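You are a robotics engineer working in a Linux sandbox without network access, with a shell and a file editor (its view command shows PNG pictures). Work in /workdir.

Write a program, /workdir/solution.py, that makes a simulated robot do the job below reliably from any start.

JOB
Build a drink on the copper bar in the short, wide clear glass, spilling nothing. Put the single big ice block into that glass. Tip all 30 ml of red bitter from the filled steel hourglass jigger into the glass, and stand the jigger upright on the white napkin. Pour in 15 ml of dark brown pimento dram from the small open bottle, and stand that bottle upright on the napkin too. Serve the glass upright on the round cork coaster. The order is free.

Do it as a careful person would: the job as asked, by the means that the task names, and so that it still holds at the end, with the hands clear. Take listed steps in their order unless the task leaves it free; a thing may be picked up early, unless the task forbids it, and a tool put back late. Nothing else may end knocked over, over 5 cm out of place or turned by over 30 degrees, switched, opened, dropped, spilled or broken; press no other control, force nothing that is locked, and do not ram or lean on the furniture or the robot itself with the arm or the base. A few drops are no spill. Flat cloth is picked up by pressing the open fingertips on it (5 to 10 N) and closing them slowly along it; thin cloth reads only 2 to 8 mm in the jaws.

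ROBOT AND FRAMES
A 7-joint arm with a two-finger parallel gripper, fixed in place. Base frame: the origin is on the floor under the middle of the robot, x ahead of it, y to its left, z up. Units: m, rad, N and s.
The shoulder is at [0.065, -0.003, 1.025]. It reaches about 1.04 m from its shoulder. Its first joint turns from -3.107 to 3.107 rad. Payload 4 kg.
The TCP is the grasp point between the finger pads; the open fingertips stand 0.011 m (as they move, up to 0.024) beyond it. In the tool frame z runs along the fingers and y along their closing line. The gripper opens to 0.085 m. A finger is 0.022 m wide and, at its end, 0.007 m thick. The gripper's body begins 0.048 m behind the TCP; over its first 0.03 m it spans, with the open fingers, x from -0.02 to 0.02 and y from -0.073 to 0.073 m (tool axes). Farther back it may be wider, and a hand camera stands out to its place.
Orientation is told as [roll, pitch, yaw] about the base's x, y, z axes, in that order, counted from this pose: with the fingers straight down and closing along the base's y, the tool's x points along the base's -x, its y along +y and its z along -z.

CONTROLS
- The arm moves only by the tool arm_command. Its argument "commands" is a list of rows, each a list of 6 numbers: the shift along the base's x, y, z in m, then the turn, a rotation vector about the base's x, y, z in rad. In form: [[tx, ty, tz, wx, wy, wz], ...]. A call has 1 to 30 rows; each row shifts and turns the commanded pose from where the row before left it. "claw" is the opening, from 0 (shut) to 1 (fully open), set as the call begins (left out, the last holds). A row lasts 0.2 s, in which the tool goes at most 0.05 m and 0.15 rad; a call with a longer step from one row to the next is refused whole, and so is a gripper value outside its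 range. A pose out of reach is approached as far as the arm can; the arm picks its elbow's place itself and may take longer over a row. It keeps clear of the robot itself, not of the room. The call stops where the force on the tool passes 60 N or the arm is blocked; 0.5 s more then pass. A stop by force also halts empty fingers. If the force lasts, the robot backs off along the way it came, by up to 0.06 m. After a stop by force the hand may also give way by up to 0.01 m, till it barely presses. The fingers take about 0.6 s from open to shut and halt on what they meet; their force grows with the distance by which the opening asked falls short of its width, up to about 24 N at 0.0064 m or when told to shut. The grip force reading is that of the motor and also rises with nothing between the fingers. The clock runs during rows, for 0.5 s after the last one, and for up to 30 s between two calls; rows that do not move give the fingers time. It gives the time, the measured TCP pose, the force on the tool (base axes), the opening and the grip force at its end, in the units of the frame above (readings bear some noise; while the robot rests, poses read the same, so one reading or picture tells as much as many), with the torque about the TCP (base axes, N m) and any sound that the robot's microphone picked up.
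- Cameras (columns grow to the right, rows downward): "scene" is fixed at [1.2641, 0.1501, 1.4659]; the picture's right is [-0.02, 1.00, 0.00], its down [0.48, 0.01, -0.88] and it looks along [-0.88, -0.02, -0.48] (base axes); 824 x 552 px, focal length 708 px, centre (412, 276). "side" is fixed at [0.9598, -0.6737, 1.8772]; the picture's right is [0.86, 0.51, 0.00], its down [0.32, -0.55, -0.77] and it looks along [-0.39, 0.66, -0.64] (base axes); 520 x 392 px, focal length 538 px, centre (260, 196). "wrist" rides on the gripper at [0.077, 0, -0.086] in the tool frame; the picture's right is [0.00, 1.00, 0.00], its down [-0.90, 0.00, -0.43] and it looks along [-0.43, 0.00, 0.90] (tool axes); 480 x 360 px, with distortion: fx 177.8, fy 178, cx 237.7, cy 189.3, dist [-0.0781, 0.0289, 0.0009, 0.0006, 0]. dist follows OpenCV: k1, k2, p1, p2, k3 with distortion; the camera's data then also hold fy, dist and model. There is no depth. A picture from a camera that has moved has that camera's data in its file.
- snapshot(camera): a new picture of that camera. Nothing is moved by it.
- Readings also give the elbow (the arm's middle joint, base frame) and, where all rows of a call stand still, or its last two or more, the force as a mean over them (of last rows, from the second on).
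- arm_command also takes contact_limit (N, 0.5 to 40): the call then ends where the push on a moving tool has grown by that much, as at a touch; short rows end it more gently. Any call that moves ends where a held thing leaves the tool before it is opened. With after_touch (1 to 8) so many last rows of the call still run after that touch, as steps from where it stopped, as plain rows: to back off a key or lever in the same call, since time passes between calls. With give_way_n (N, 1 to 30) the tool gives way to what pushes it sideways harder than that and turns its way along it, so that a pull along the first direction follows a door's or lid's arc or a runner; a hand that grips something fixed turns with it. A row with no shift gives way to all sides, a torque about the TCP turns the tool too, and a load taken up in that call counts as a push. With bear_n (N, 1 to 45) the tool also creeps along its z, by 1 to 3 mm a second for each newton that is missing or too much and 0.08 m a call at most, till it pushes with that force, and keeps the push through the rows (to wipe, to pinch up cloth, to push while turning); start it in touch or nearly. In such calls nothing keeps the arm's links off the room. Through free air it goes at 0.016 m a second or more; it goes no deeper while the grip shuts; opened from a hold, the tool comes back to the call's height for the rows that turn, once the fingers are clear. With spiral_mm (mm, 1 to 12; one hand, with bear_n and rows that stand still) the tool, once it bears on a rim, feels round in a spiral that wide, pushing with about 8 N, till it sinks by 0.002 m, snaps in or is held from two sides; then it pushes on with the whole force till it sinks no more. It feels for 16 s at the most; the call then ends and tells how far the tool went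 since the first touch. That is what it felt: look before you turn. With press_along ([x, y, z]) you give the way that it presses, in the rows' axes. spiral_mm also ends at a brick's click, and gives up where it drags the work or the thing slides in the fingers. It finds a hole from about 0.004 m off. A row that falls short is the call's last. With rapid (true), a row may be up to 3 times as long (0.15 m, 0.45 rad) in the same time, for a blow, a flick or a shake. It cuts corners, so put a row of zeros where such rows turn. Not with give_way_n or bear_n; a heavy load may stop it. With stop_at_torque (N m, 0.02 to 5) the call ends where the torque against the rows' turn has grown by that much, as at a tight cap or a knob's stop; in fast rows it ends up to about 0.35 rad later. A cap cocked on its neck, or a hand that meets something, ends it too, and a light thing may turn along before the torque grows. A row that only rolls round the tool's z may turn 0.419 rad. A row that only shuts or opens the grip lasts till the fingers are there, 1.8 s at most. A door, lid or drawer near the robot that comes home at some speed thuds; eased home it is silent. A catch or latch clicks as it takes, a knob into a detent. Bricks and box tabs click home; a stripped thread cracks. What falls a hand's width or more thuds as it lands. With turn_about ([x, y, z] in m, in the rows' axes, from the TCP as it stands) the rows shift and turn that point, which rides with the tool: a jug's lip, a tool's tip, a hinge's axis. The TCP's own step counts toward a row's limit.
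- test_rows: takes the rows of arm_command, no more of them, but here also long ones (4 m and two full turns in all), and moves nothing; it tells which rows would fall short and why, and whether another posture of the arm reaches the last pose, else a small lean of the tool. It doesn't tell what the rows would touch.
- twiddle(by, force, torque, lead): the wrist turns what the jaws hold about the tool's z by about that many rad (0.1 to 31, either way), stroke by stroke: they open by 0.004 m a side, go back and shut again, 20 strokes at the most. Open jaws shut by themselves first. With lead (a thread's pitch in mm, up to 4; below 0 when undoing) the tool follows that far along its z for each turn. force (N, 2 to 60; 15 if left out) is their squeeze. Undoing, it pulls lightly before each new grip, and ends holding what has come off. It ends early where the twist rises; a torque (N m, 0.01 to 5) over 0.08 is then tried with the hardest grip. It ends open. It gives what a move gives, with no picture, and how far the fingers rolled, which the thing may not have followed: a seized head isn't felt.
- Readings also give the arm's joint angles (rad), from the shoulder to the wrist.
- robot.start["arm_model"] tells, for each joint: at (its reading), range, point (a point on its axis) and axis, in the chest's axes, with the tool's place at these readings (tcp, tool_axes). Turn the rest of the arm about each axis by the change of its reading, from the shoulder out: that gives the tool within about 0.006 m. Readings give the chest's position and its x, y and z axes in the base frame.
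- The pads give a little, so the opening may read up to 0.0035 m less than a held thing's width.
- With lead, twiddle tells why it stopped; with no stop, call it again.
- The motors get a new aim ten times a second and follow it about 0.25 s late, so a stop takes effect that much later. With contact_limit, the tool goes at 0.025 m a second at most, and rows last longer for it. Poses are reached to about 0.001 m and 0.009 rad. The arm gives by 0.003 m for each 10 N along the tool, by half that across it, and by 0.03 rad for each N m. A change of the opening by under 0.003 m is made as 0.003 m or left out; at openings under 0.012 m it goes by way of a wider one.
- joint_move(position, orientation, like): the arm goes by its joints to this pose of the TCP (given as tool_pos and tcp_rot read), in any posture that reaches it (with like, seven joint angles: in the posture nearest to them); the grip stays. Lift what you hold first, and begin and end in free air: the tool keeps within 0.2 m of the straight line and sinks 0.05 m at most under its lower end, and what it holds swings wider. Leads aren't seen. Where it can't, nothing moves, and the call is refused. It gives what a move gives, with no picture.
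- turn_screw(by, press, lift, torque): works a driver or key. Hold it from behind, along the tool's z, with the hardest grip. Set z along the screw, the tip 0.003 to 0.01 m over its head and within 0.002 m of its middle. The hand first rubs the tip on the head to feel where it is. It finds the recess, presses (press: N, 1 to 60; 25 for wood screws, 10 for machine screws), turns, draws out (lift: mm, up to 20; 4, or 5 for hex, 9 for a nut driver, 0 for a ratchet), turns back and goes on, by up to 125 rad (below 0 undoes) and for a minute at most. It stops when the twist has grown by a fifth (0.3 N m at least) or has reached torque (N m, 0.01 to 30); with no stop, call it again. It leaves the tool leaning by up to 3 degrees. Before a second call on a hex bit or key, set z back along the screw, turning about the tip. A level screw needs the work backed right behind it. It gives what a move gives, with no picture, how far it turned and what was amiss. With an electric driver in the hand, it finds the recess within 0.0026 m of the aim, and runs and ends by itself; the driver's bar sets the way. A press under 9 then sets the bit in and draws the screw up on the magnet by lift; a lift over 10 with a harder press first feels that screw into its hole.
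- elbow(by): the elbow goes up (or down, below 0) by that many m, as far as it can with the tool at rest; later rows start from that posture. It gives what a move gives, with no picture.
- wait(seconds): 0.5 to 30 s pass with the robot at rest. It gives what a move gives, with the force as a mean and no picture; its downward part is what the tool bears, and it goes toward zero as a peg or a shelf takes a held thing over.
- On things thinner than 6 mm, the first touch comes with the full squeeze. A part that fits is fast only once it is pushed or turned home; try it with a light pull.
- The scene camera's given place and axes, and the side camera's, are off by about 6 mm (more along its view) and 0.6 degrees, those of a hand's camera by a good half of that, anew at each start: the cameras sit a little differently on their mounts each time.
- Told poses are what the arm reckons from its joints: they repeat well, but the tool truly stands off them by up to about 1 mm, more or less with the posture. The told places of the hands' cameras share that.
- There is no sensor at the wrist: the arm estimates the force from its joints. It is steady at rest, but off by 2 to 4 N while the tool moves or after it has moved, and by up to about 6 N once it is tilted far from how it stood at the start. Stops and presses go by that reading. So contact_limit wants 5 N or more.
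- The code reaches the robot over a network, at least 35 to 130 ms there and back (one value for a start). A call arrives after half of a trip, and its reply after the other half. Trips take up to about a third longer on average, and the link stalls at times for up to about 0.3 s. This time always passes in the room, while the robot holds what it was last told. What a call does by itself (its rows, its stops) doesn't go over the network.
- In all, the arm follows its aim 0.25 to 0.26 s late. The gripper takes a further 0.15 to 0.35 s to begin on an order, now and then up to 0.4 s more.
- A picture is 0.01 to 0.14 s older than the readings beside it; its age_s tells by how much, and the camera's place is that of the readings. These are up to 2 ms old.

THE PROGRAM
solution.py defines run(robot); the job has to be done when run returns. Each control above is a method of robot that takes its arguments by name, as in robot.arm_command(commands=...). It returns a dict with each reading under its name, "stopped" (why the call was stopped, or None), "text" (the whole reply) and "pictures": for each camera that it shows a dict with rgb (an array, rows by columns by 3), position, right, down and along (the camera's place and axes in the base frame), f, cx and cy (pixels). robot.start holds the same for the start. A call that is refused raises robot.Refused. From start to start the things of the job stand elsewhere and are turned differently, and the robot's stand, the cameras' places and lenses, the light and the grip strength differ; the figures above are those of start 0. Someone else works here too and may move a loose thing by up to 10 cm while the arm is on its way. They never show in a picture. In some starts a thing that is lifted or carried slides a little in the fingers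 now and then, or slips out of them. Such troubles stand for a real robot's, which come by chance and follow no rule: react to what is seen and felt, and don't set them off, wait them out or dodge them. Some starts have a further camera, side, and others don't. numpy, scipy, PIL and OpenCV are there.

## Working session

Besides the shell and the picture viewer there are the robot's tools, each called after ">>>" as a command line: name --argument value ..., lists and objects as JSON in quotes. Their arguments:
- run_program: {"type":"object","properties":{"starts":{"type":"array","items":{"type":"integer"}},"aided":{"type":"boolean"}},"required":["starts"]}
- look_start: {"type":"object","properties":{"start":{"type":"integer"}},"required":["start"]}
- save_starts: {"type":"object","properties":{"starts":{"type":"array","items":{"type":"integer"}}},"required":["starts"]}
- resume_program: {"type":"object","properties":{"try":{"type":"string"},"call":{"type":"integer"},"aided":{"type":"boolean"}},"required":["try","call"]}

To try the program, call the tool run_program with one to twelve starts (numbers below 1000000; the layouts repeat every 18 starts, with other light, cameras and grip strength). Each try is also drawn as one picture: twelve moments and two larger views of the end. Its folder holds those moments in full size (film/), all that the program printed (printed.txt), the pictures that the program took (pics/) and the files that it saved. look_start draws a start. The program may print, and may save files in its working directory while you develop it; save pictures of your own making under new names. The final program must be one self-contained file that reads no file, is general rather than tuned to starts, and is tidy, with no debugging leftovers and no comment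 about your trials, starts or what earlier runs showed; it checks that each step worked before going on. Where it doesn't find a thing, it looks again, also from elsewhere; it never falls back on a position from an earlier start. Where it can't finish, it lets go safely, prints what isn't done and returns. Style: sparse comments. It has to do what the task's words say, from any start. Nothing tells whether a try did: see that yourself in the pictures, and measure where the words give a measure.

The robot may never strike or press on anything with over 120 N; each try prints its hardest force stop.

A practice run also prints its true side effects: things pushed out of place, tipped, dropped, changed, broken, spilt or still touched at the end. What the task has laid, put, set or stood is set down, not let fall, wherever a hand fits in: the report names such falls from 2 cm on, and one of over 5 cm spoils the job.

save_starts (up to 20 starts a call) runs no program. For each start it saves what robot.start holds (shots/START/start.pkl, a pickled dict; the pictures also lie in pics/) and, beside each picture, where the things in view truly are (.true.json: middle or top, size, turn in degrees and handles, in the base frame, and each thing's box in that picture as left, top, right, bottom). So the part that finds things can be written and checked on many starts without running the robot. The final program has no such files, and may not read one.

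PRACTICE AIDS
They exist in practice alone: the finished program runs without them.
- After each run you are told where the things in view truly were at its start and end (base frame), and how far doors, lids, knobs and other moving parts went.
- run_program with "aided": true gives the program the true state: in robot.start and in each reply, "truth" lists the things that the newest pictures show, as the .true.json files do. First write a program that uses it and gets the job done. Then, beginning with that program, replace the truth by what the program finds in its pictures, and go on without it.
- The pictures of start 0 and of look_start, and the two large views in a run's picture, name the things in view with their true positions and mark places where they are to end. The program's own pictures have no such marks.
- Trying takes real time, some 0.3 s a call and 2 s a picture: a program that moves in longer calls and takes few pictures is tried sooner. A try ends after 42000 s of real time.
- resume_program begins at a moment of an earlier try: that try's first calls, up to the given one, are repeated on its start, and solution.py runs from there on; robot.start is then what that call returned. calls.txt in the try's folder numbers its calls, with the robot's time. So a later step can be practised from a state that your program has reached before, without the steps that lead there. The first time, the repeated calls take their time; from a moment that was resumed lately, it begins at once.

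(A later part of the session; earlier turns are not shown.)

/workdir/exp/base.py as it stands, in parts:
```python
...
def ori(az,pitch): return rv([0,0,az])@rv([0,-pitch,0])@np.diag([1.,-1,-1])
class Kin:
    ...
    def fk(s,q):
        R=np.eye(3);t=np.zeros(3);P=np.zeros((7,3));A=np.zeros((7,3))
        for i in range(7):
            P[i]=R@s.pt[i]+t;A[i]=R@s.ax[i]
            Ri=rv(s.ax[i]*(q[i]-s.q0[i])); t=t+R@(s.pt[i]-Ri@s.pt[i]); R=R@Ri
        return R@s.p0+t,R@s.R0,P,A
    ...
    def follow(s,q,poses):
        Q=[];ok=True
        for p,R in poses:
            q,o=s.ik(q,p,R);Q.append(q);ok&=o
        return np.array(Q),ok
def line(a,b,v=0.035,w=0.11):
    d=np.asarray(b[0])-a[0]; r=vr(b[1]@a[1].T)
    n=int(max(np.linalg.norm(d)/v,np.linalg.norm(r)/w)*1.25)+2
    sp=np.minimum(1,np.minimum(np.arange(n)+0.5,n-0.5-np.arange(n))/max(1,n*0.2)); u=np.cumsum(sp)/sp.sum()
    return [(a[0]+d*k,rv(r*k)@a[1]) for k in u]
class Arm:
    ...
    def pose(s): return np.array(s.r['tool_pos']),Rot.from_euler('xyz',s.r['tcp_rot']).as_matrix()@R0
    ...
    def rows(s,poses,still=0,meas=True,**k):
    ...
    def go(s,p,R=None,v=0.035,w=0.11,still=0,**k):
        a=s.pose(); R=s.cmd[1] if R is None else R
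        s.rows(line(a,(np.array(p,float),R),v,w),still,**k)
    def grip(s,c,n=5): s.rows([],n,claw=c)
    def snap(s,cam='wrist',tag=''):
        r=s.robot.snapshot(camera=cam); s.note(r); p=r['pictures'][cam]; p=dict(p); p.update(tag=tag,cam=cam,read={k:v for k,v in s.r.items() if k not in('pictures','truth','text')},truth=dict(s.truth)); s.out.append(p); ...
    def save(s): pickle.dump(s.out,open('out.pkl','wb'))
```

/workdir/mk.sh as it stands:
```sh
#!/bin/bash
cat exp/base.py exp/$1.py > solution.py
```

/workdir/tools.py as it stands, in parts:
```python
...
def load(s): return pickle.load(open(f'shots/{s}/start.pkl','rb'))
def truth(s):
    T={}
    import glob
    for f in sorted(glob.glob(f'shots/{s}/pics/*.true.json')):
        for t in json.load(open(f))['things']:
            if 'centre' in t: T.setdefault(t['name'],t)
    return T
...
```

View /workdir/v/a.png

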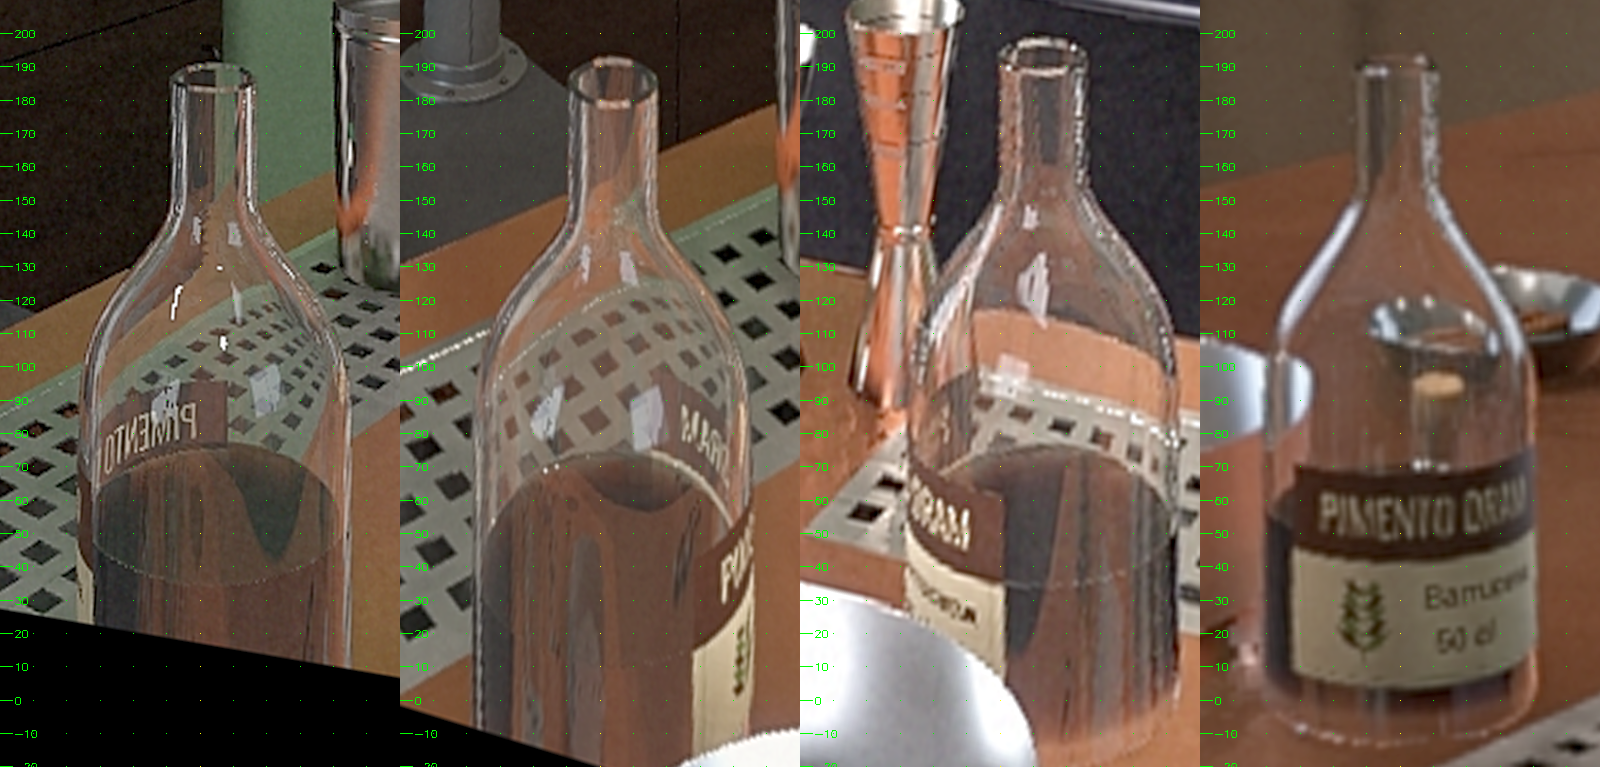

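View /workdir/v/b.png

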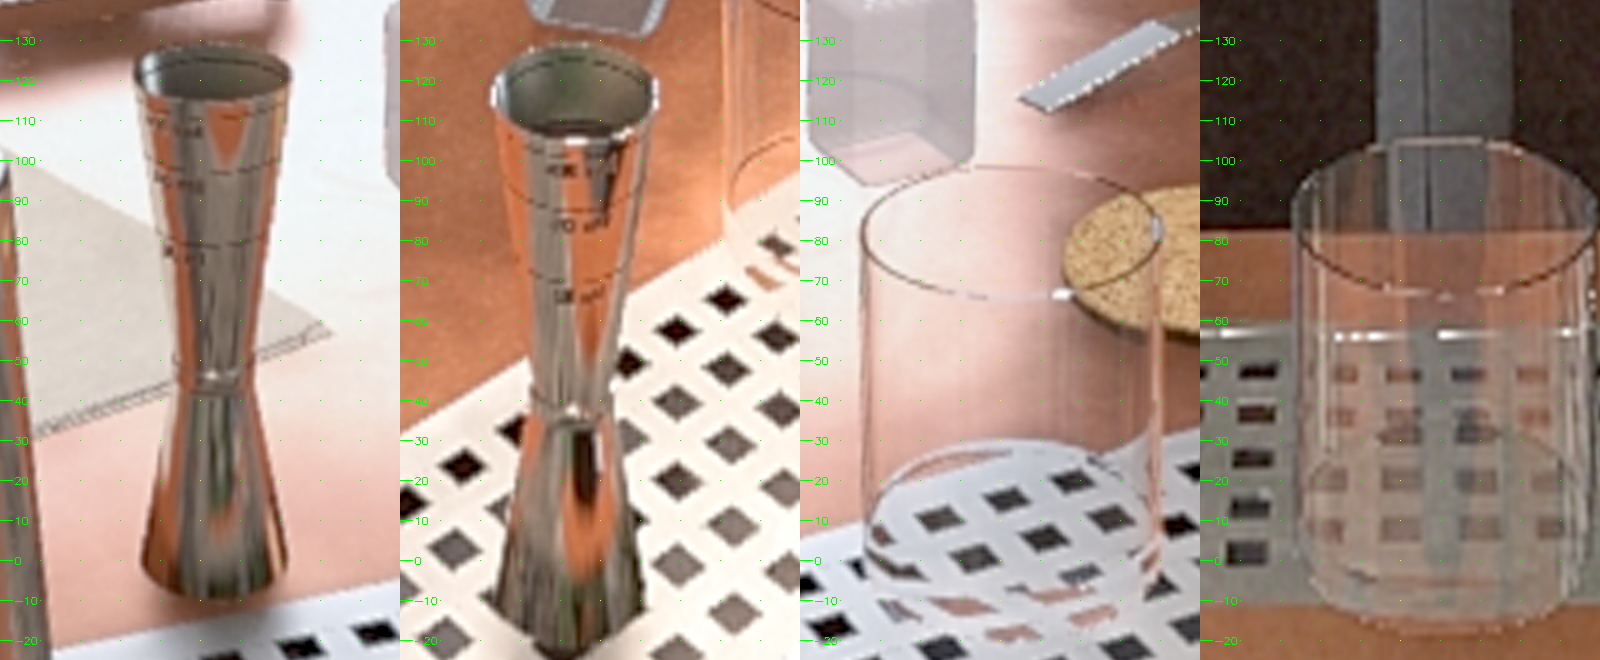

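```bash
cd /workdir; cat > k1.py <<'E'
exec(open('exp/base.py').read())
from tools import *
K=Kin(load(0))
def reach(p,R,q=None):
    p=np.array(p,float)
    az=np.arctan2(p[1],p[0]-0.06)
    q0=np.array([az,0.1,0,1.5,0,1.2,0]) if q is None else q
    a=K.fk(q0)[:2]
    Q,ok=K.follow(q0,line(a,(p,R),0.06,0.25))
    return Q[-1],ok
Z=0.945
for s in (0,6,11,13,14,17):
    T=truth(s); b=np.array(T['pimento dram bottle']['centre']); j=np.array(T['jigger']['centre']); c=np.array(T['coaster']['centre']); n=np.array(T['folded napkin']['centre'])
    print(s)
    def scan(name,f): print('  ',name,[az for az in range(-150,151,15) if f(D(az))])
    scan('bottle70',lambda az:reach([b[0],b[1],Z+0.085],ori(az,D(70)))[1])
    scan('bottle85',lambda az:reach([b[0],b[1],Z+0.085],ori(az,D(85)))[1])
    scan('jig55',lambda az:reach([j[0],j[1],Z+0.05],ori(az,D(55)))[1])
    def pour(az,al,Tm,L,h):
        u=np.array([np.cos(az),np.sin(az),0]);q=None
        for t in np.linspace(0,Tm,6):
            ax=u*np.sin(t)+[0,0,np.cos(t)]
            lip=np.r_[c[:2],Z+0.11+h*np.cos(t)]
            q,ok=reach(lip-ax*L,ori(az,al-t),q)
            if not ok: return False
        return True
    scan('jigpour',lambda az:pour(az,D(55),D(98),0.075,0.1))
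    scan('botpour',lambda az:pour(az,D(70),D(88),0.105,0.17))
    scan('botnap',lambda az:reach([n[0],n[1],Z+0.09],ori(az,D(70)))[1])
E
python3 k1.py
```

```text
0
   bottle70 [-135, -120, -105, -90, -75, -60, -45, 0, 15, 30, 45, 60, 75]
   bottle85 [-120, -105, -90, -75, -60, 15, 30, 45, 60, 75]
   jig55 [-90, -75, -60, -45, -30, -15, 0, 15, 30, 60, 75, 90, 105, 120, 135, 150]
   jigpour [-105, -90, -75, -60, -45, -30, 45, 60, 75, 90, 105]
   botpour [-90, -75, -60, -45, -30, -15, 0, 15, 30, 45, 60, 75, 90, 105]
   botnap [-30, -15, 0, 15, 30, 45, 60, 75, 90, 105]
6
   bottle70 [-120, -105, -90, -75, -60, -45, -30, 0, 15, 30, 45, 60, 75, 90]
   bottle85 [-120, -105, -90, -75, -60, -45, 15, 30, 45, 60, 75]
   jig55 [-75, -60, -45, -30, -15, 0, 15, 30, 45, 60, 75, 90, 105, 120, 135, 150]
   jigpour [-90, -75, -60, -45, 60, 75, 90, 105]
   botpour [-90, -75, -60, -45, -30, -15, 0, 15, 30, 45, 60, 75, 90]
   botnap [-45, -30, -15, 0, 15, 30, 45, 60, 75, 90, 105]
11
   bottle70 [-120, -105, -90, -75, -60, -45, 15, 30, 45, 60, 75, 90]
   bottle85 [-120, -105, -90, -75, -60, 15, 30, 45, 60, 75]
   jig55 [-150, -135, -120, -105, -90, -75, -60, -45, -30, -15, 75, 90, 105, 120, 135, 150]
   jigpour [-105, -90, -75, -60, -45, 30, 45, 60, 75, 90, 105]
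   botpour [-105, -90, -75, -60, -45, -30, -15, 0, 15, 30, 45, 60, 75, 90]
   botnap [-60, -45, -30, -15, 0, 15, 30, 45, 60, 75, 90, 105]
13
   bottle70 [-135, -120, -105, -90, -75, -60, -45, -30, -15, 0, 15, 30, 45, 60]
   bottle85 [-135, -120, -105, -90, -75, -60, -15, 0, 15, 30, 45, 60]
   jig55 [-75, -60, -45, -30, -15, 0, 15, 30, 75, 90, 105, 120, 135, 150]
   jigpour [-105, -90, -75, -60, -45, -30, 45, 60, 75, 90, 105]
   botpour [-90, -75, -60, -45, -30, -15, 0, 15, 30, 45, 60, 75, 90, 105]
   botnap [-30, -15, 0, 15, 30, 45, 60, 75, 90, 105]
14
   bottle70 [-105, -90, -75, -60, -45, -30, -15, 0, 15, 30, 45, 60, 75, 90]
   bottle85 [-105, -90, -75, -60, -45, -30, -15, 0, 15, 30, 45, 60, 75]
   jig55 [-75, -60, -45, -30, -15, 0, 15, 30, 45, 60, 75, 90, 105, 120, 135, 150]
   jigpour [-90, -75, -60, 60, 75, 90, 105]
   botpour [-90, -75, -60, -45, -30, -15, 0, 15, 30, 45, 60, 75, 90]
   botnap [-30, -15, 0, 15, 30, 45, 60, 75, 90]
17
   bottle70 [-120, -105, -90, -75, -60, -45, -30, -15, 0, 15, 30, 45, 60]
   bottle85 [-120, -105, -90, -75, -60, -45, -30, -15, 0, 15, 30, 45, 60]
   jig55 [-90, -75, -60, -45, -30, -15, 0, 15, 30, 45, 60, 75, 90, 105, 120, 135, 150]
   jigpour [-105, -90, -75, 45, 60, 75, 90]
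   botpour [-105, -90, -75, -60, -45, -30, -15, 0, 15, 30, 45, 60, 75]
   botnap [-45, -30, -15, 0, 15, 30, 45, 60, 75, 90]
```

```bash
cd /workdir; cat >> exp/base.py <<'E'
Z=0.945; UP=np.array([0,0,1.])
JIG=np.array([[0,.019],[.048,.0105],[.123,.0205]]); BOT=np.array([[0,.041],[.097,.041],[.11,.038],[.12,.033],[.13,.026],[.14,.019],[.15,.014],[.156,.013],[.19,.013]])
def pour_pose(prof,zg,al,az,t,g,back,rim,gap=0.008,floor=0.03):
    u=np.array([np.cos(az),np.sin(az),0]); H,rl=prof[-1]
    z=np.linspace(0,H,60); r=np.interp(z,*prof.T)
    x=(z-H)*np.sin(t)+(r-rl)*np.cos(t); h=(z-H)*np.cos(t)-(r-rl)*np.sin(t)
    x=x-back
    over=x>-0.038-gap
    lift=max(rim+gap-h[over].min(),Z+floor-h.min())
    lip=np.r_[g[:2],lift]-u*back
    ax=u*np.sin(t)+UP*np.cos(t); l=u*np.cos(t)-UP*np.sin(t)
    return lip-ax*(H-zg)-l*rl,ori(az,al-t)
E
cat > exp/e2.py <<'E'
def run(robot):
    a=Arm(robot)
    g=a.T('rocks glass'); c=a.T('coaster'); j=a.T('jigger'); n=a.T('folded napkin'); b=a.T('pimento dram bottle')
    a.go([0.36,0.2,1.2],ori(D(100),0))
    R=ori(D(90),0)
    a.go([g[0],g[1],1.1],R); a.go([g[0],g[1],1.005],R,v=0.015,still=2); a.grip(0); a.snap()
    a.go([g[0],g[1],1.08]); a.go([c[0],c[1],1.08]); a.go([c[0],c[1],1.025])
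    a.go([c[0],c[1],1.0],v=0.005,contact_limit=6); a.grip(1); a.go([c[0],c[1],1.18]); a.snap('scene','empty');a.snap('side')
    g=a.T('rocks glass'); print(a.truth['rocks glass'])
    R=ori(D(15),D(55)); zg=0.05; p=np.r_[j[:2],Z+zg]
    a.go(p+[0,0,0.15],R); a.go(p-R[:,2]*0.06+[0,0,0.04],R); a.snap(); a.go(p,R,v=0.015,still=2); a.grip(0); a.snap()
    a.go(p+[0,0,0.13],v=0.02); a.snap(); print(a.truth['jigger'])
    az=D(75)
    P=lambda t:pour_pose(JIG,zg,D(55),az,D(t),g,0.012,Z+0.089)
    p0,R0_=P(20)
    a.go([p0[0],p0[1],Z+0.18],ori(az,D(55)),v=0.025,w=0.08); a.go(*P(20),v=0.02,w=0.05)
    a.rows([P(t) for t in np.arange(22,41,2)]); a.snap('scene');a.snap()
    for t0 in (40,50,60,70,80,90):
        a.rows([P(t) for t in np.arange(t0+1,t0+11,1)]); a.snap('scene',t0+10);a.snap('wrist',t0+10)
    a.rows([],10); a.snap('scene');a.snap()
    a.rows([P(t) for t in np.arange(96,19,-4)])
    a.go([p0[0],p0[1],Z+0.18],ori(az,D(55)))
    q=np.r_[n[:2]+[0.02,0.05],Z+0.006+zg]
    a.go(q+[0,0,0.12],ori(D(60),D(55))); a.go(q+[0,0,0.012]); a.go(q-[0,0,0.01],v=0.004,contact_limit=5); a.grip(1)
    a.go(q-a.cmd[1][:,2]*0.06+[0,0,0.03]); a.go(a.cmd[0]+[0,0,0.12]); a.snap('scene'); print(a.truth['jigger'])
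    for al in (50,65):
        R=ori(D(-60),D(al)); a.go([0.5,0.15,1.18],R); 
    R=ori(D(-90),D(70)); a.go(np.r_[g[:2],Z]+[0,0.09,0.06],R,still=2); a.snap('wrist','level')
    a.go(a.cmd[0]+[0,0,0.15])
    a.save()
E
./mk.sh e2
```

```text
(no output)
```

>>> run_program --starts '[0]' --aided true

```text
start 0: the program ran to its end; ended at 94 s after 61 calls; force stops 0; side effects: rocks glass tipped; spilled 30 ml or g; something was spilt; picture: runs/004_start0/film.png
truly, at the start (base frame, m): ice block middle [0.704, 0.167, 0.976], turned -93.0 degrees; rocks glass top [0.421, 0.162, 0.957], turned 90.0 degrees; jigger middle [0.375, 0.298, 1.006], turned 153.0 degrees; rocks glass middle [0.421, 0.162, 0.986], turned 90.0 degrees; folded napkin middle [0.627, 0.427, 0.948], turned -83.0 degrees; pimento dram bottle middle [0.489, -0.184, 1.04], turned 33.0 degrees; coaster middle [0.52, 0.02, 0.948], turned 166.0 degrees; medium shaker tin middle [0.325, 0.457, 1.03], turned 90.0 degrees; shaker lid middle [0.434, 0.478, 1.082], turned 90.0 degrees; cobbler shaker middle [0.435, 0.478, 0.998], turned 90.0 degrees; cut mixing glass middle [0.325, 0.554, 1.013], turned 90.0 degrees; large shaker tin middle [0.404, 0.58, 1.034], turned 90.0 degrees; salt tube cap middle [0.365, 0.646, 1.026], turned 90.0 degrees; dropper cap middle [0.415, 0.641, 1.005], turned 90.0 degrees; salt tube middle [0.365, 0.646, 0.989], turned 90.0 degrees; dropper cap middle [0.455, 0.644, 1.005], turned 110.0 degrees
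truly, at the end (base frame, m): ice block middle [0.704, 0.167, 0.976], turned -93.0 degrees; rocks glass top [0.54, 0.11, 0.982], turned 76.0 degrees; jigger middle [0.642, 0.469, 1.013], turned -163.0 degrees; rocks glass middle [0.569, 0.103, 0.982], turned 76.0 degrees; folded napkin middle [0.627, 0.427, 0.948], turned -83.0 degrees; pimento dram bottle middle [0.489, -0.184, 1.04], turned 33.0 degrees; coaster middle [0.569, -0.069, 0.948], turned 168.0 degrees; shaker lid middle [0.434, 0.478, 1.082], turned 90.0 degrees; cobbler shaker middle [0.435, 0.478, 0.998], turned 90.0 degrees; mixing tin middle [0.378, 0.046, 1.009], turned 90.0 degrees; medium shaker tin middle [0.325, 0.457, 1.03], turned 90.0 degrees; vermouth bottle stopper middle [0.85, 0.45, 1.266], turned 90.0 degrees; ice tongs middle [0.84, 0.246, 0.957], turned 90.0 degrees; vermouth bottle middle [0.85, 0.45, 1.106], turned 90.0 degrees; cocktail strainer middle [0.68, 0.029, 0.952], turned 102.0 degrees; large shaker tin middle [0.404, 0.58, 1.034], turned 90.0 degrees
5] [1.7856 2.9426 1.3101] F [0.1, -0.8, 0.9] T [-0.16, 0.05, 0.15] w 0.0228 24.2 q [3.054, -0.939, 2.046, 1.496, 1.086, 0.29, -0.262] stopped in row 7: the force on the tool changed by as much as was asked; the commanded pose now lies on the row's line, as far along as the tool got ["stopped in row 7: the force on the tool changed by as much as was asked; the commanded pose now lies on the row's line, as far along as the tool got"]
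 t 82.9 p [0.6467 0.477  1.0024] err [ 0.1 -0.1 -0.1] [0. 0. 0.] F [0.54, -0.73, 0.34] T [-0.15, 0.04, 0.15] w 0.0852 0.0 q [3.054, -0.941, 2.046, 1.496, 1.084, 0.29, -0.262]  []
 t 84.3 p [0.6222 0.4342 1.0658] err [-0.3825 -0.1421  0.3894] [ 0.8628 -2.4915 -3.4593] F [1.1, 0.2, -0.7] T [-0.12, 0.04, 0.05] w 0.0852 0.1 q [2.889, -0.852, 1.864, 1.571, 0.997, 0.396, -0.199]  []
 t 86.3 p [0.6229 0.4341 1.1849] err [ 0.3175 -0.2421 -0.5106] [-0.8656 -1.4869 -2.4576] F [1.8, -2.1, -1.2] T [0.28, 0.03, 0.38] w 0.0852 0.1 q [2.892, -0.806, 1.655, 1.314, 0.846, 0.728, -0.047]  []
{'name': 'jigger', 'centre': [0.642, 0.469, 1.013], 'size': [0.041, 0.04, 0.123], 'yaw': -163.0, 'tilt': 0, 'foot_top_z': [0.951, 1.074]}
 t 90.2 p [0.5499 0.2634 1.1823] err [ 49.9 113.4   2.3] [  4.424  -50.1621 844.8778] F [0.3, 0.5, 1.6] T [-0.14, 0.27, -0.01] w 0.0852 0.0 q [3.058, -0.572, 1.607, 1.595, 1.48, 1.606, -1.689]  ['out of reach, approached as far as the arm can: row 15 (row 15: joint 1 at its end (1 is at the shoulder); short by 0.007 m and 0.052 rad)']
 t 91.2 p [0.5495 0.2594 1.1833] err [ 49.5 109.4   3.3] [162.5246 169.0596 826.98  ] F [2.5, 0.8, 1.3] T [-0.21, 0.45, -0.11] w 0.0852 0.0 q [3.06, -0.583, 1.597, 1.59, 1.487, 1.634, -1.696]  ['out of reach, approached as far as the arm can: row 2 (row 2: joint 1 at its end (1 is at the shoulder); short by 0.008 m and 0.052 rad)']
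 t 92.2 p [0.55   0.257  1.1829] err [-19.   64.  177.9] [ 285.9886  173.5953 1332.5786] F [1.1, 1.1, -0.2] T [-0.22, 0.07, -0.09] w 0.0852 0.1 q [3.058, -0.59, 1.588, 1.595, 1.499, 1.648, -1.717]  ['out of reach, approached as far as the arm can: row 2 (row 2: joint 1 at its end (1 is at the shoulder); short by 0.006 m and 0.035 rad)']
 t 93.5 p [0.5516 0.2529 1.184 ] err [-17.4  59.9  29. ] [ 293.6769  163.8674 1306.2598] F [0.2, 1.8, 0.6] T [-0.1, 0.01, -0.17] w 0.0852 0.2 q [3.063, -0.599, 1.587, 1.583, 1.504, 1.67, -1.73]  ['out of reach, approached as far as the arm can: row 3 (row 3: joint 1 at its end (1 is at the shoulder); short by 0.003 m and 0.07 rad)']
```

```bash
cd /workdir; cut -c1-250 runs/004_start0/printed.txt | head -42
```

```text
 t 4.0 p [0.3591 0.2007 1.1997] err [-0.9  0.7 -0.3] [3.5916 2.6647 0.2674] F [2.0, 1.6, 1.0] T [-0.12, 0.41, -0.06] w 0.0852 0.3 q [0.791, 0.122, 0.25, 1.236, -0.035, 1.787, 1.196]  []
 t 5.8 p [0.4208 0.1612 1.0995] err [-0.2 -0.8 -0.5] [-3.      0.0033 -2.2037] F [-0.1, -0.1, 1.8] T [0.05, 0.02, -0.03] w 0.0852 0.0 q [0.712, 0.197, 0.37, 1.475, -0.068, 1.484, 1.227]  []
 t 8.6 p [0.4211 0.1621 1.0054] err [0.1 0.1 0.4] [-3.0022 -1.9967 -2.2007] F [1.26, 1.07, 1.24] T [-0.23, 0.08, 0.01] w 0.0852 0.0 q [0.691, 0.251, 0.34, 1.714, -0.086, 1.19, 1.241]  []
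 t 10.6 p [0.4211 0.1621 1.0056] err [0.  0.  0.2] [-1.0034 -1.9983  1.007 ] F [1.17, 1.02, 1.34] T [-0.19, 0.07, 0.0] w 0.0724 23.7 q [0.691, 0.251, 0.34, 1.714, -0.086, 1.19, 1.241]  []
 t 12.1 p [0.4214 0.1621 1.0806] err [0.4 0.1 0.6] [-1.      0.0017  1.    ] F [1.5, -0.5, -0.9] T [0.05, 0.0, -0.05] w 0.0724 22.9 q [0.684, 0.202, 0.332, 1.525, -0.063, 1.424, 1.22]  []
 t 13.8 p [0.5015 0.046  1.0799] err [-18.5  26.   -0.1] [3.0024 1.9964 1.997 ] F [-1.0, 1.8, -1.4] T [-0.36, -0.04, 0.02] w 0.0508 2.5 q [0.408, 0.328, 0.447, 1.377, -0.14, 1.468, 1.602] stopped in row 7: the held thing left the tool; the commanded 
 t 15.2 p [0.5199 0.0203 1.0247] err [-0.1  0.3 -0.3] [ 3.0088  3.9934 -0.006 ] F [0.0, -0.3, 1.1] T [0.02, 0.0, -0.02] w 0.0 19.2 q [0.335, 0.394, 0.436, 1.461, -0.168, 1.325, 1.684]  []
 t 17.4 p [0.5197 0.0204 0.9996] err [-0.3  0.4 -0.4] [-6.0035 -4.9957  3.03  ] F [1.1, 0.1, 1.3] T [0.17, 0.15, 0.02] w 0.0 19.4 q [0.339, 0.407, 0.429, 1.525, -0.166, 1.239, 1.681]  []
 t 19.8 p [0.5198 0.0204 1.0001] err [0.1 0.  0.5] [0. 0. 0.] F [1.61, -0.23, 1.24] T [0.17, 0.22, 0.0] w 0.0852 0.0 q [0.339, 0.407, 0.428, 1.525, -0.164, 1.241, 1.681]  []
 t 22.0 p [0.5195 0.0197 1.1804] err [-0.5 -0.3  0.4] [ 0.0016 -1.9999  0.018 ] F [1.0, 1.9, -1.7] T [-0.12, 0.12, -0.1] w 0.0852 0.1 q [0.302, 0.377, 0.454, 0.983, -0.159, 1.805, 1.656]  []
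{'name': 'rocks glass', 'centre': [0.569, 0.103, 0.982], 'size': [0.077, 0.075, 0.083], 'yaw': 76.0, 'tilt': 90, 'foot_top_z': [0.929, 1.035]}
 t 27.0 p [0.3759 0.2977 1.1449] err [ 0.9 -0.3 -0.1] [5.0059 1.2614 4.1658] F [2.3, -0.6, -0.6] T [-0.11, 0.07, 0.37] w 0.0852 0.0 q [-0.126, -0.284, -1.063, 2.056, 0.686, 0.569, -1.218]  []
 t 29.3 p [0.3277 0.285  1.0694] err [ 0.1744 -0.2793 -0.0146] [ 0.791  -2.9652 -2.2067] F [2.2, -2.2, 1.0] T [0.05, 0.39, 0.54] w 0.0852 0.1 q [-0.148, -0.284, -1.297, 2.283, 1.033, 0.557, -1.766]  []
 t 33.4 p [0.3741 0.298  0.9949] err [-0.9  0.  -0.1] [-2.2254 -2.7438 -0.3055] F [0.26, -0.93, 0.62] T [0.07, -0.01, 0.3] w 0.0852 0.1 q [0.456, 0.344, -1.009, 2.375, 1.662, 1.105, -2.409]  []
 t 35.8 p [0.3742 0.2979 0.9951] err [ 0.1 -0.1  0.2] [ 0.525  -1.9299 -0.    ] F [0.08, -1.08, -0.19] T [0.04, 0.0, 0.24] w 0.0232 23.9 q [0.456, 0.344, -1.009, 2.375, 1.663, 1.107, -2.409]  []
 t 38.5 p [0.3752 0.2985 1.1249] err [ 0.2  0.5 -0.1] [ 2.5038  1.7085 -1.8997] F [2.7, -1.0, -0.1] T [0.0, 0.3, 0.13] w 0.0232 23.6 q [0.152, -0.134, -0.979, 2.105, 1.028, 0.71, -1.583]  []
{'name': 'jigger', 'centre': [0.376, 0.3, 1.136], 'size': [0.041, 0.04, 0.123], 'yaw': 154.0, 'tilt': 0, 'foot_top_z': [1.075, 1.198]}
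 t 43.3 p [0.5547 0.0487 1.1243] err [ 0.2537  0.0151 -0.7   ] [0.8135 2.7508 0.6916] F [-1.6, -0.2, -1.6] T [0.04, -0.33, -0.14] w 0.0232 23.6 q [2.018, -1.18, 1.225, 1.506, 0.508, 1.213, 0.792]  []
 t 45.9 p [0.5546 0.048  1.044 ] err [ 0.1537 -0.6849  0.2118] [-3.2751 -5.0671  0.586 ] F [0.5, 0.0, -1.3] T [-0.08, 0.05, 0.17] w 0.0232 24.2 q [2.117, -1.042, 1.401, 1.545, 0.644, 1.262, 0.737]  []
 t 48.5 p [0.5495 0.0313 1.0296] err [-0.185   0.3845  0.5591] [-2.9188  3.7844  0.3667] F [0.1, 2.2, -1.0] T [-0.37, -0.07, -0.09] w 0.0232 23.8 q [2.29, -0.883, 1.559, 1.45, 0.724, 1.457, 0.677]  []
 t 51.3 p [0.5477 0.0246 1.0322] err [-0.3102 -0.065   0.0044] [ 3.2881 -6.0328  1.1481] F [1.2, 1.8, 0.1] T [-0.36, 0.09, -0.24] w 0.0232 23.3 q [2.402, -0.826, 1.641, 1.396, 0.775, 1.562, 0.654]  []
 t 54.1 p [0.5477 0.0206 1.0371] err [0.8212 0.1575 0.2185] [0.1245 7.184  0.9796] F [-0.2, -0.6, -0.1] T [0.05, 0.01, -0.06] w 0.0232 24.1 q [2.557, -0.801, 1.747, 1.309, 0.834, 1.705, 0.639]  []
 t 56.9 p [0.5453 0.0181 1.0433] err [-1.0251 -0.2762 -0.2254] [-2.5899  2.6954 -1.925 ] F [1.3, -0.1, -1.7] T [-0.07, 0.08, -0.1] w 0.0232 23.8 q [2.702, -0.792, 1.843, 1.248, 0.908, 1.831, 0.616]  []
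 t 59.7 p [0.5474 0.0191 1.0506] err [ 1.0339  0.5709 -0.3245] [-0.1513 -1.8367 -2.5593] F [0.2, 1.2, -0.7] T [0.06, 0.01, -0.21] w 0.0232 23.7 q [2.855, -0.815, 1.939, 1.168, 0.993, 1.963, 0.613]  []
 t 62.5 p [0.5464 0.0208 1.062 ] err [-0.6004 -0.0963 -0.5   ] [ 2.2428 -6.5481  2.5997] F [0.5, 1.5, -0.9] T [-0.31, 0.05, 0.05] w 0.0232 23.6 q [3.018, -0.81, 2.122, 1.094, 1.028, 2.047, 0.661]  []
 t 64.3 p [0.5452 0.0188 1.0652] err [-3.0088 -6.606  -9.6649] [125.8782 -37.9549  10.544 ] F [-0.5, 0.4, 1.2] T [0.08, -0.15, -0.12] w 0.0232 23.7 q [3.06, -0.798, 2.199, 1.086, 1.021, 2.051, 0.691]  ['out of reach, approached as far as the arm can:
 t 67.1 p [0.5452 0.0188 1.0651] err [ 0.   0.  -0.1] [0. 0. 0.] F [-0.54, 0.41, 1.23] T [0.07, -0.15, -0.11] w 0.0232 23.6 q [3.06, -0.799, 2.199, 1.086, 1.021, 2.051, 0.691]  []
 t 68.1 p [0.5452 0.0188 1.0651] err [ -9.2463 -29.8849  21.3118] [-1224.4778   317.135      5.8304] F [-0.5, 0.4, 1.2] T [0.07, -0.16, -0.11] w 0.0232 23.8 q [3.06, -0.799, 2.199, 1.086, 1.021, 2.051, 0.691]  ['out of reach, approached as far as the
 t 72.7 p [0.5541 0.048  1.1244] err [-0.3463 -0.6849 -0.6   ] [-1.7175  1.0532  2.4143] F [-0.5, -2.9, -2.1] T [0.23, -0.15, -0.01] w 0.0228 23.7 q [1.967, -1.025, 1.431, 1.506, 0.246, 1.143, 1.016]  []
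 t 76.8 p [0.6474 0.4772 1.1217] err [0.4 0.2 0.7] [-4.8415 -0.5333 -0.695 ] F [1.2, -3.4, -2.4] T [0.28, 0.02, 0.36] w 0.0228 24.1 q [3.061, -0.799, 1.977, 1.295, 0.668, 0.532, 0.07]  []
 t 78.4 p [0.647  0.4771 1.0122] err [ 0.   0.1 -0.8] [0.9212 1.4549 0.8526] F [1.2, 0.1, 0.3] T [-0.36, 0.13, 0.16] w 0.0228 23.6 q [3.061, -0.913, 2.066, 1.484, 0.979, 0.286, -0.18]  []
 t 80.3 p [0.6466 0.4771 1.0025] err [-0.4  0.1 11.5] [1.7856 2.9426 1.3101] F [0.1, -0.8, 0.9] T [-0.16, 0.05, 0.15] w 0.0228 24.2 q [3.054, -0.939, 2.046, 1.496, 1.086, 0.29, -0.262] stopped in row 7: the force on the tool changed by as much as was
 t 82.9 p [0.6467 0.477  1.0024] err [ 0.1 -0.1 -0.1] [0. 0. 0.] F [0.54, -0.73, 0.34] T [-0.15, 0.04, 0.15] w 0.0852 0.0 q [3.054, -0.941, 2.046, 1.496, 1.084, 0.29, -0.262]  []
 t 84.3 p [0.6222 0.4342 1.0658] err [-0.3825 -0.1421  0.3894] [ 0.8628 -2.4915 -3.4593] F [1.1, 0.2, -0.7] T [-0.12, 0.04, 0.05] w 0.0852 0.1 q [2.889, -0.852, 1.864, 1.571, 0.997, 0.396, -0.199]  []
 t 86.3 p [0.6229 0.4341 1.1849] err [ 0.3175 -0.2421 -0.5106] [-0.8656 -1.4869 -2.4576] F [1.8, -2.1, -1.2] T [0.28, 0.03, 0.38] w 0.0852 0.1 q [2.892, -0.806, 1.655, 1.314, 0.846, 0.728, -0.047]  []
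{'name': 'jigger', 'centre': [0.642, 0.469, 1.013], 'size': [0.041, 0.04, 0.123], 'yaw': -163.0, 'tilt': 0, 'foot_top_z': [0.951, 1.074]}
 t 90.2 p [0.5499 0.2634 1.1823] err [ 49.9 113.4   2.3] [  4.424  -50.1621 844.8778] F [0.3, 0.5, 1.6] T [-0.14, 0.27, -0.01] w 0.0852 0.0 q [3.058, -0.572, 1.607, 1.595, 1.48, 1.606, -1.689]  ['out of reach, approached as far as the arm can: row 15
 t 91.2 p [0.5495 0.2594 1.1833] err [ 49.5 109.4   3.3] [162.5246 169.0596 826.98  ] F [2.5, 0.8, 1.3] T [-0.21, 0.45, -0.11] w 0.0852 0.0 q [3.06, -0.583, 1.597, 1.59, 1.487, 1.634, -1.696]  ['out of reach, approached as far as the arm can: row 2 (
 t 92.2 p [0.55   0.257  1.1829] err [-19.   64.  177.9] [ 285.9886  173.5953 1332.5786] F [1.1, 1.1, -0.2] T [-0.22, 0.07, -0.09] w 0.0852 0.1 q [3.058, -0.59, 1.588, 1.595, 1.499, 1.648, -1.717]  ['out of reach, approached as far as the arm can: ro
 t 93.5 p [0.5516 0.2529 1.184 ] err [-17.4  59.9  29. ] [ 293.6769  163.8674 1306.2598] F [0.2, 1.8, 0.6] T [-0.1, 0.01, -0.17] w 0.0852 0.2 q [3.063, -0.599, 1.587, 1.583, 1.504, 1.67, -1.73]  ['out of reach, approached as far as the arm can: row 3
```

View /workdir/runs/004_start0/film.png

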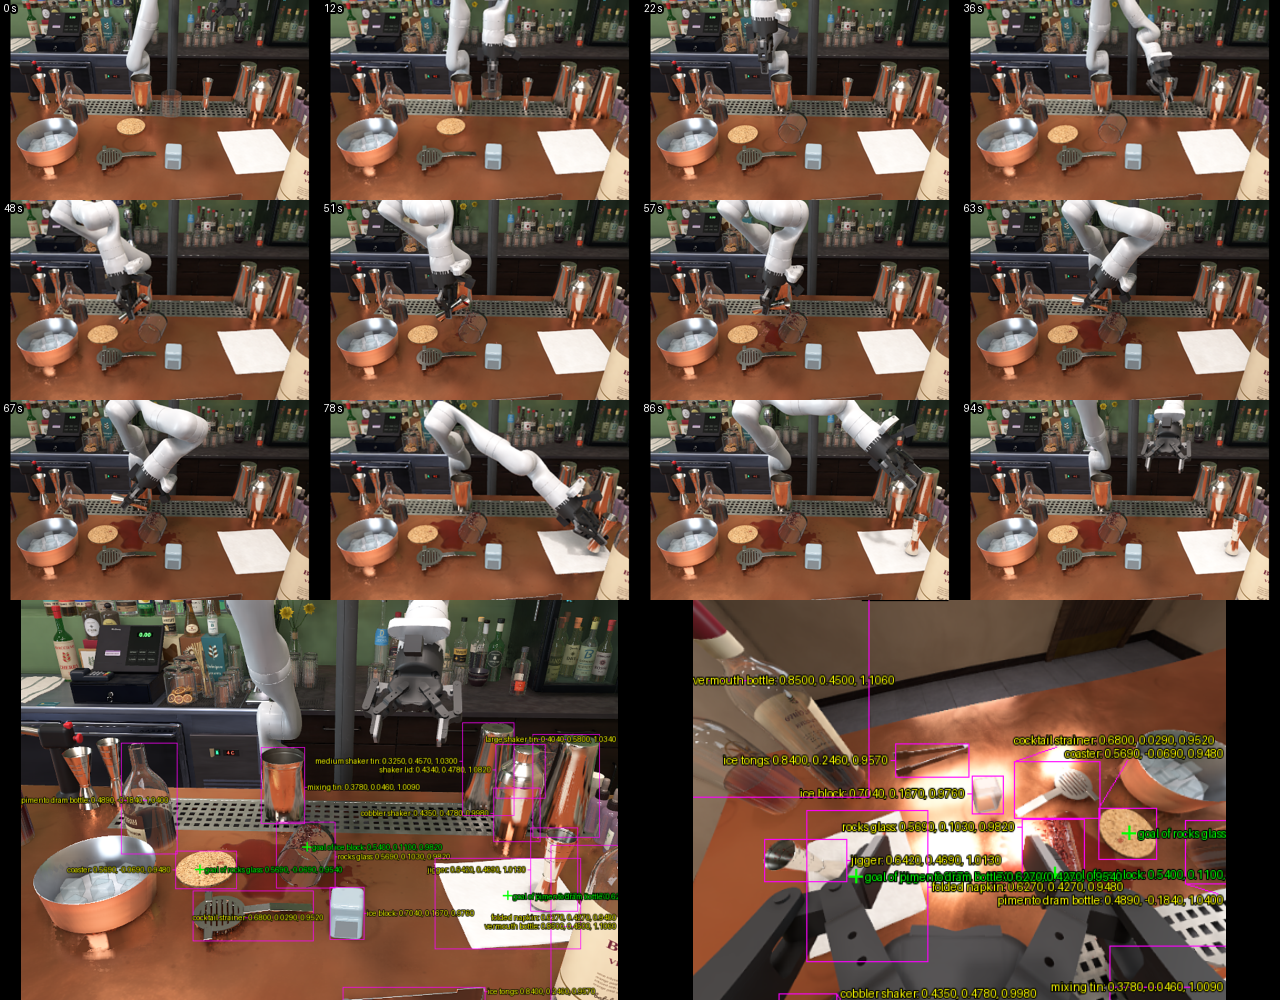

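```bash
cd /workdir; cat > exp/e3.py <<'E'
def run(robot):
    a=Arm(robot); a.verbose=False
    g=a.T('rocks glass'); c=a.T('coaster')
    a.go([0.36,0.2,1.2],ori(D(100),0))
    R=ori(D(90),0)
    def rep(tag):
        t=a.truth['rocks glass']; print(tag,a.r['t'],(a.T('rocks glass')-a.pose()[0])*1e3,t['tilt'],t['yaw'],a.r['width'],a.r['gripper_force'],a.r['force'],a.r['stopped'],a.T('coaster'))
    a.go([g[0],g[1],1.1],R); a.go([g[0],g[1],1.005],R,v=0.015,still=2); rep('at'); a.grip(0); rep('grip')
    a.go([g[0],g[1],1.025]); rep('lift')
    if np.linalg.norm(a.T('ice block')[:2]-(g+c)[:2]/2)<0.09: c=g+[0.02,0,0]
    for k in range(3):
        for u in (0.25,0.5,0.75,1,0.5,0):
            a.go(np.r_[(g+(c-g)*u)[:2],1.025]); rep(u)
            if a.r['stopped']: return
E
./mk.sh e3
```

```text
(no output)
```

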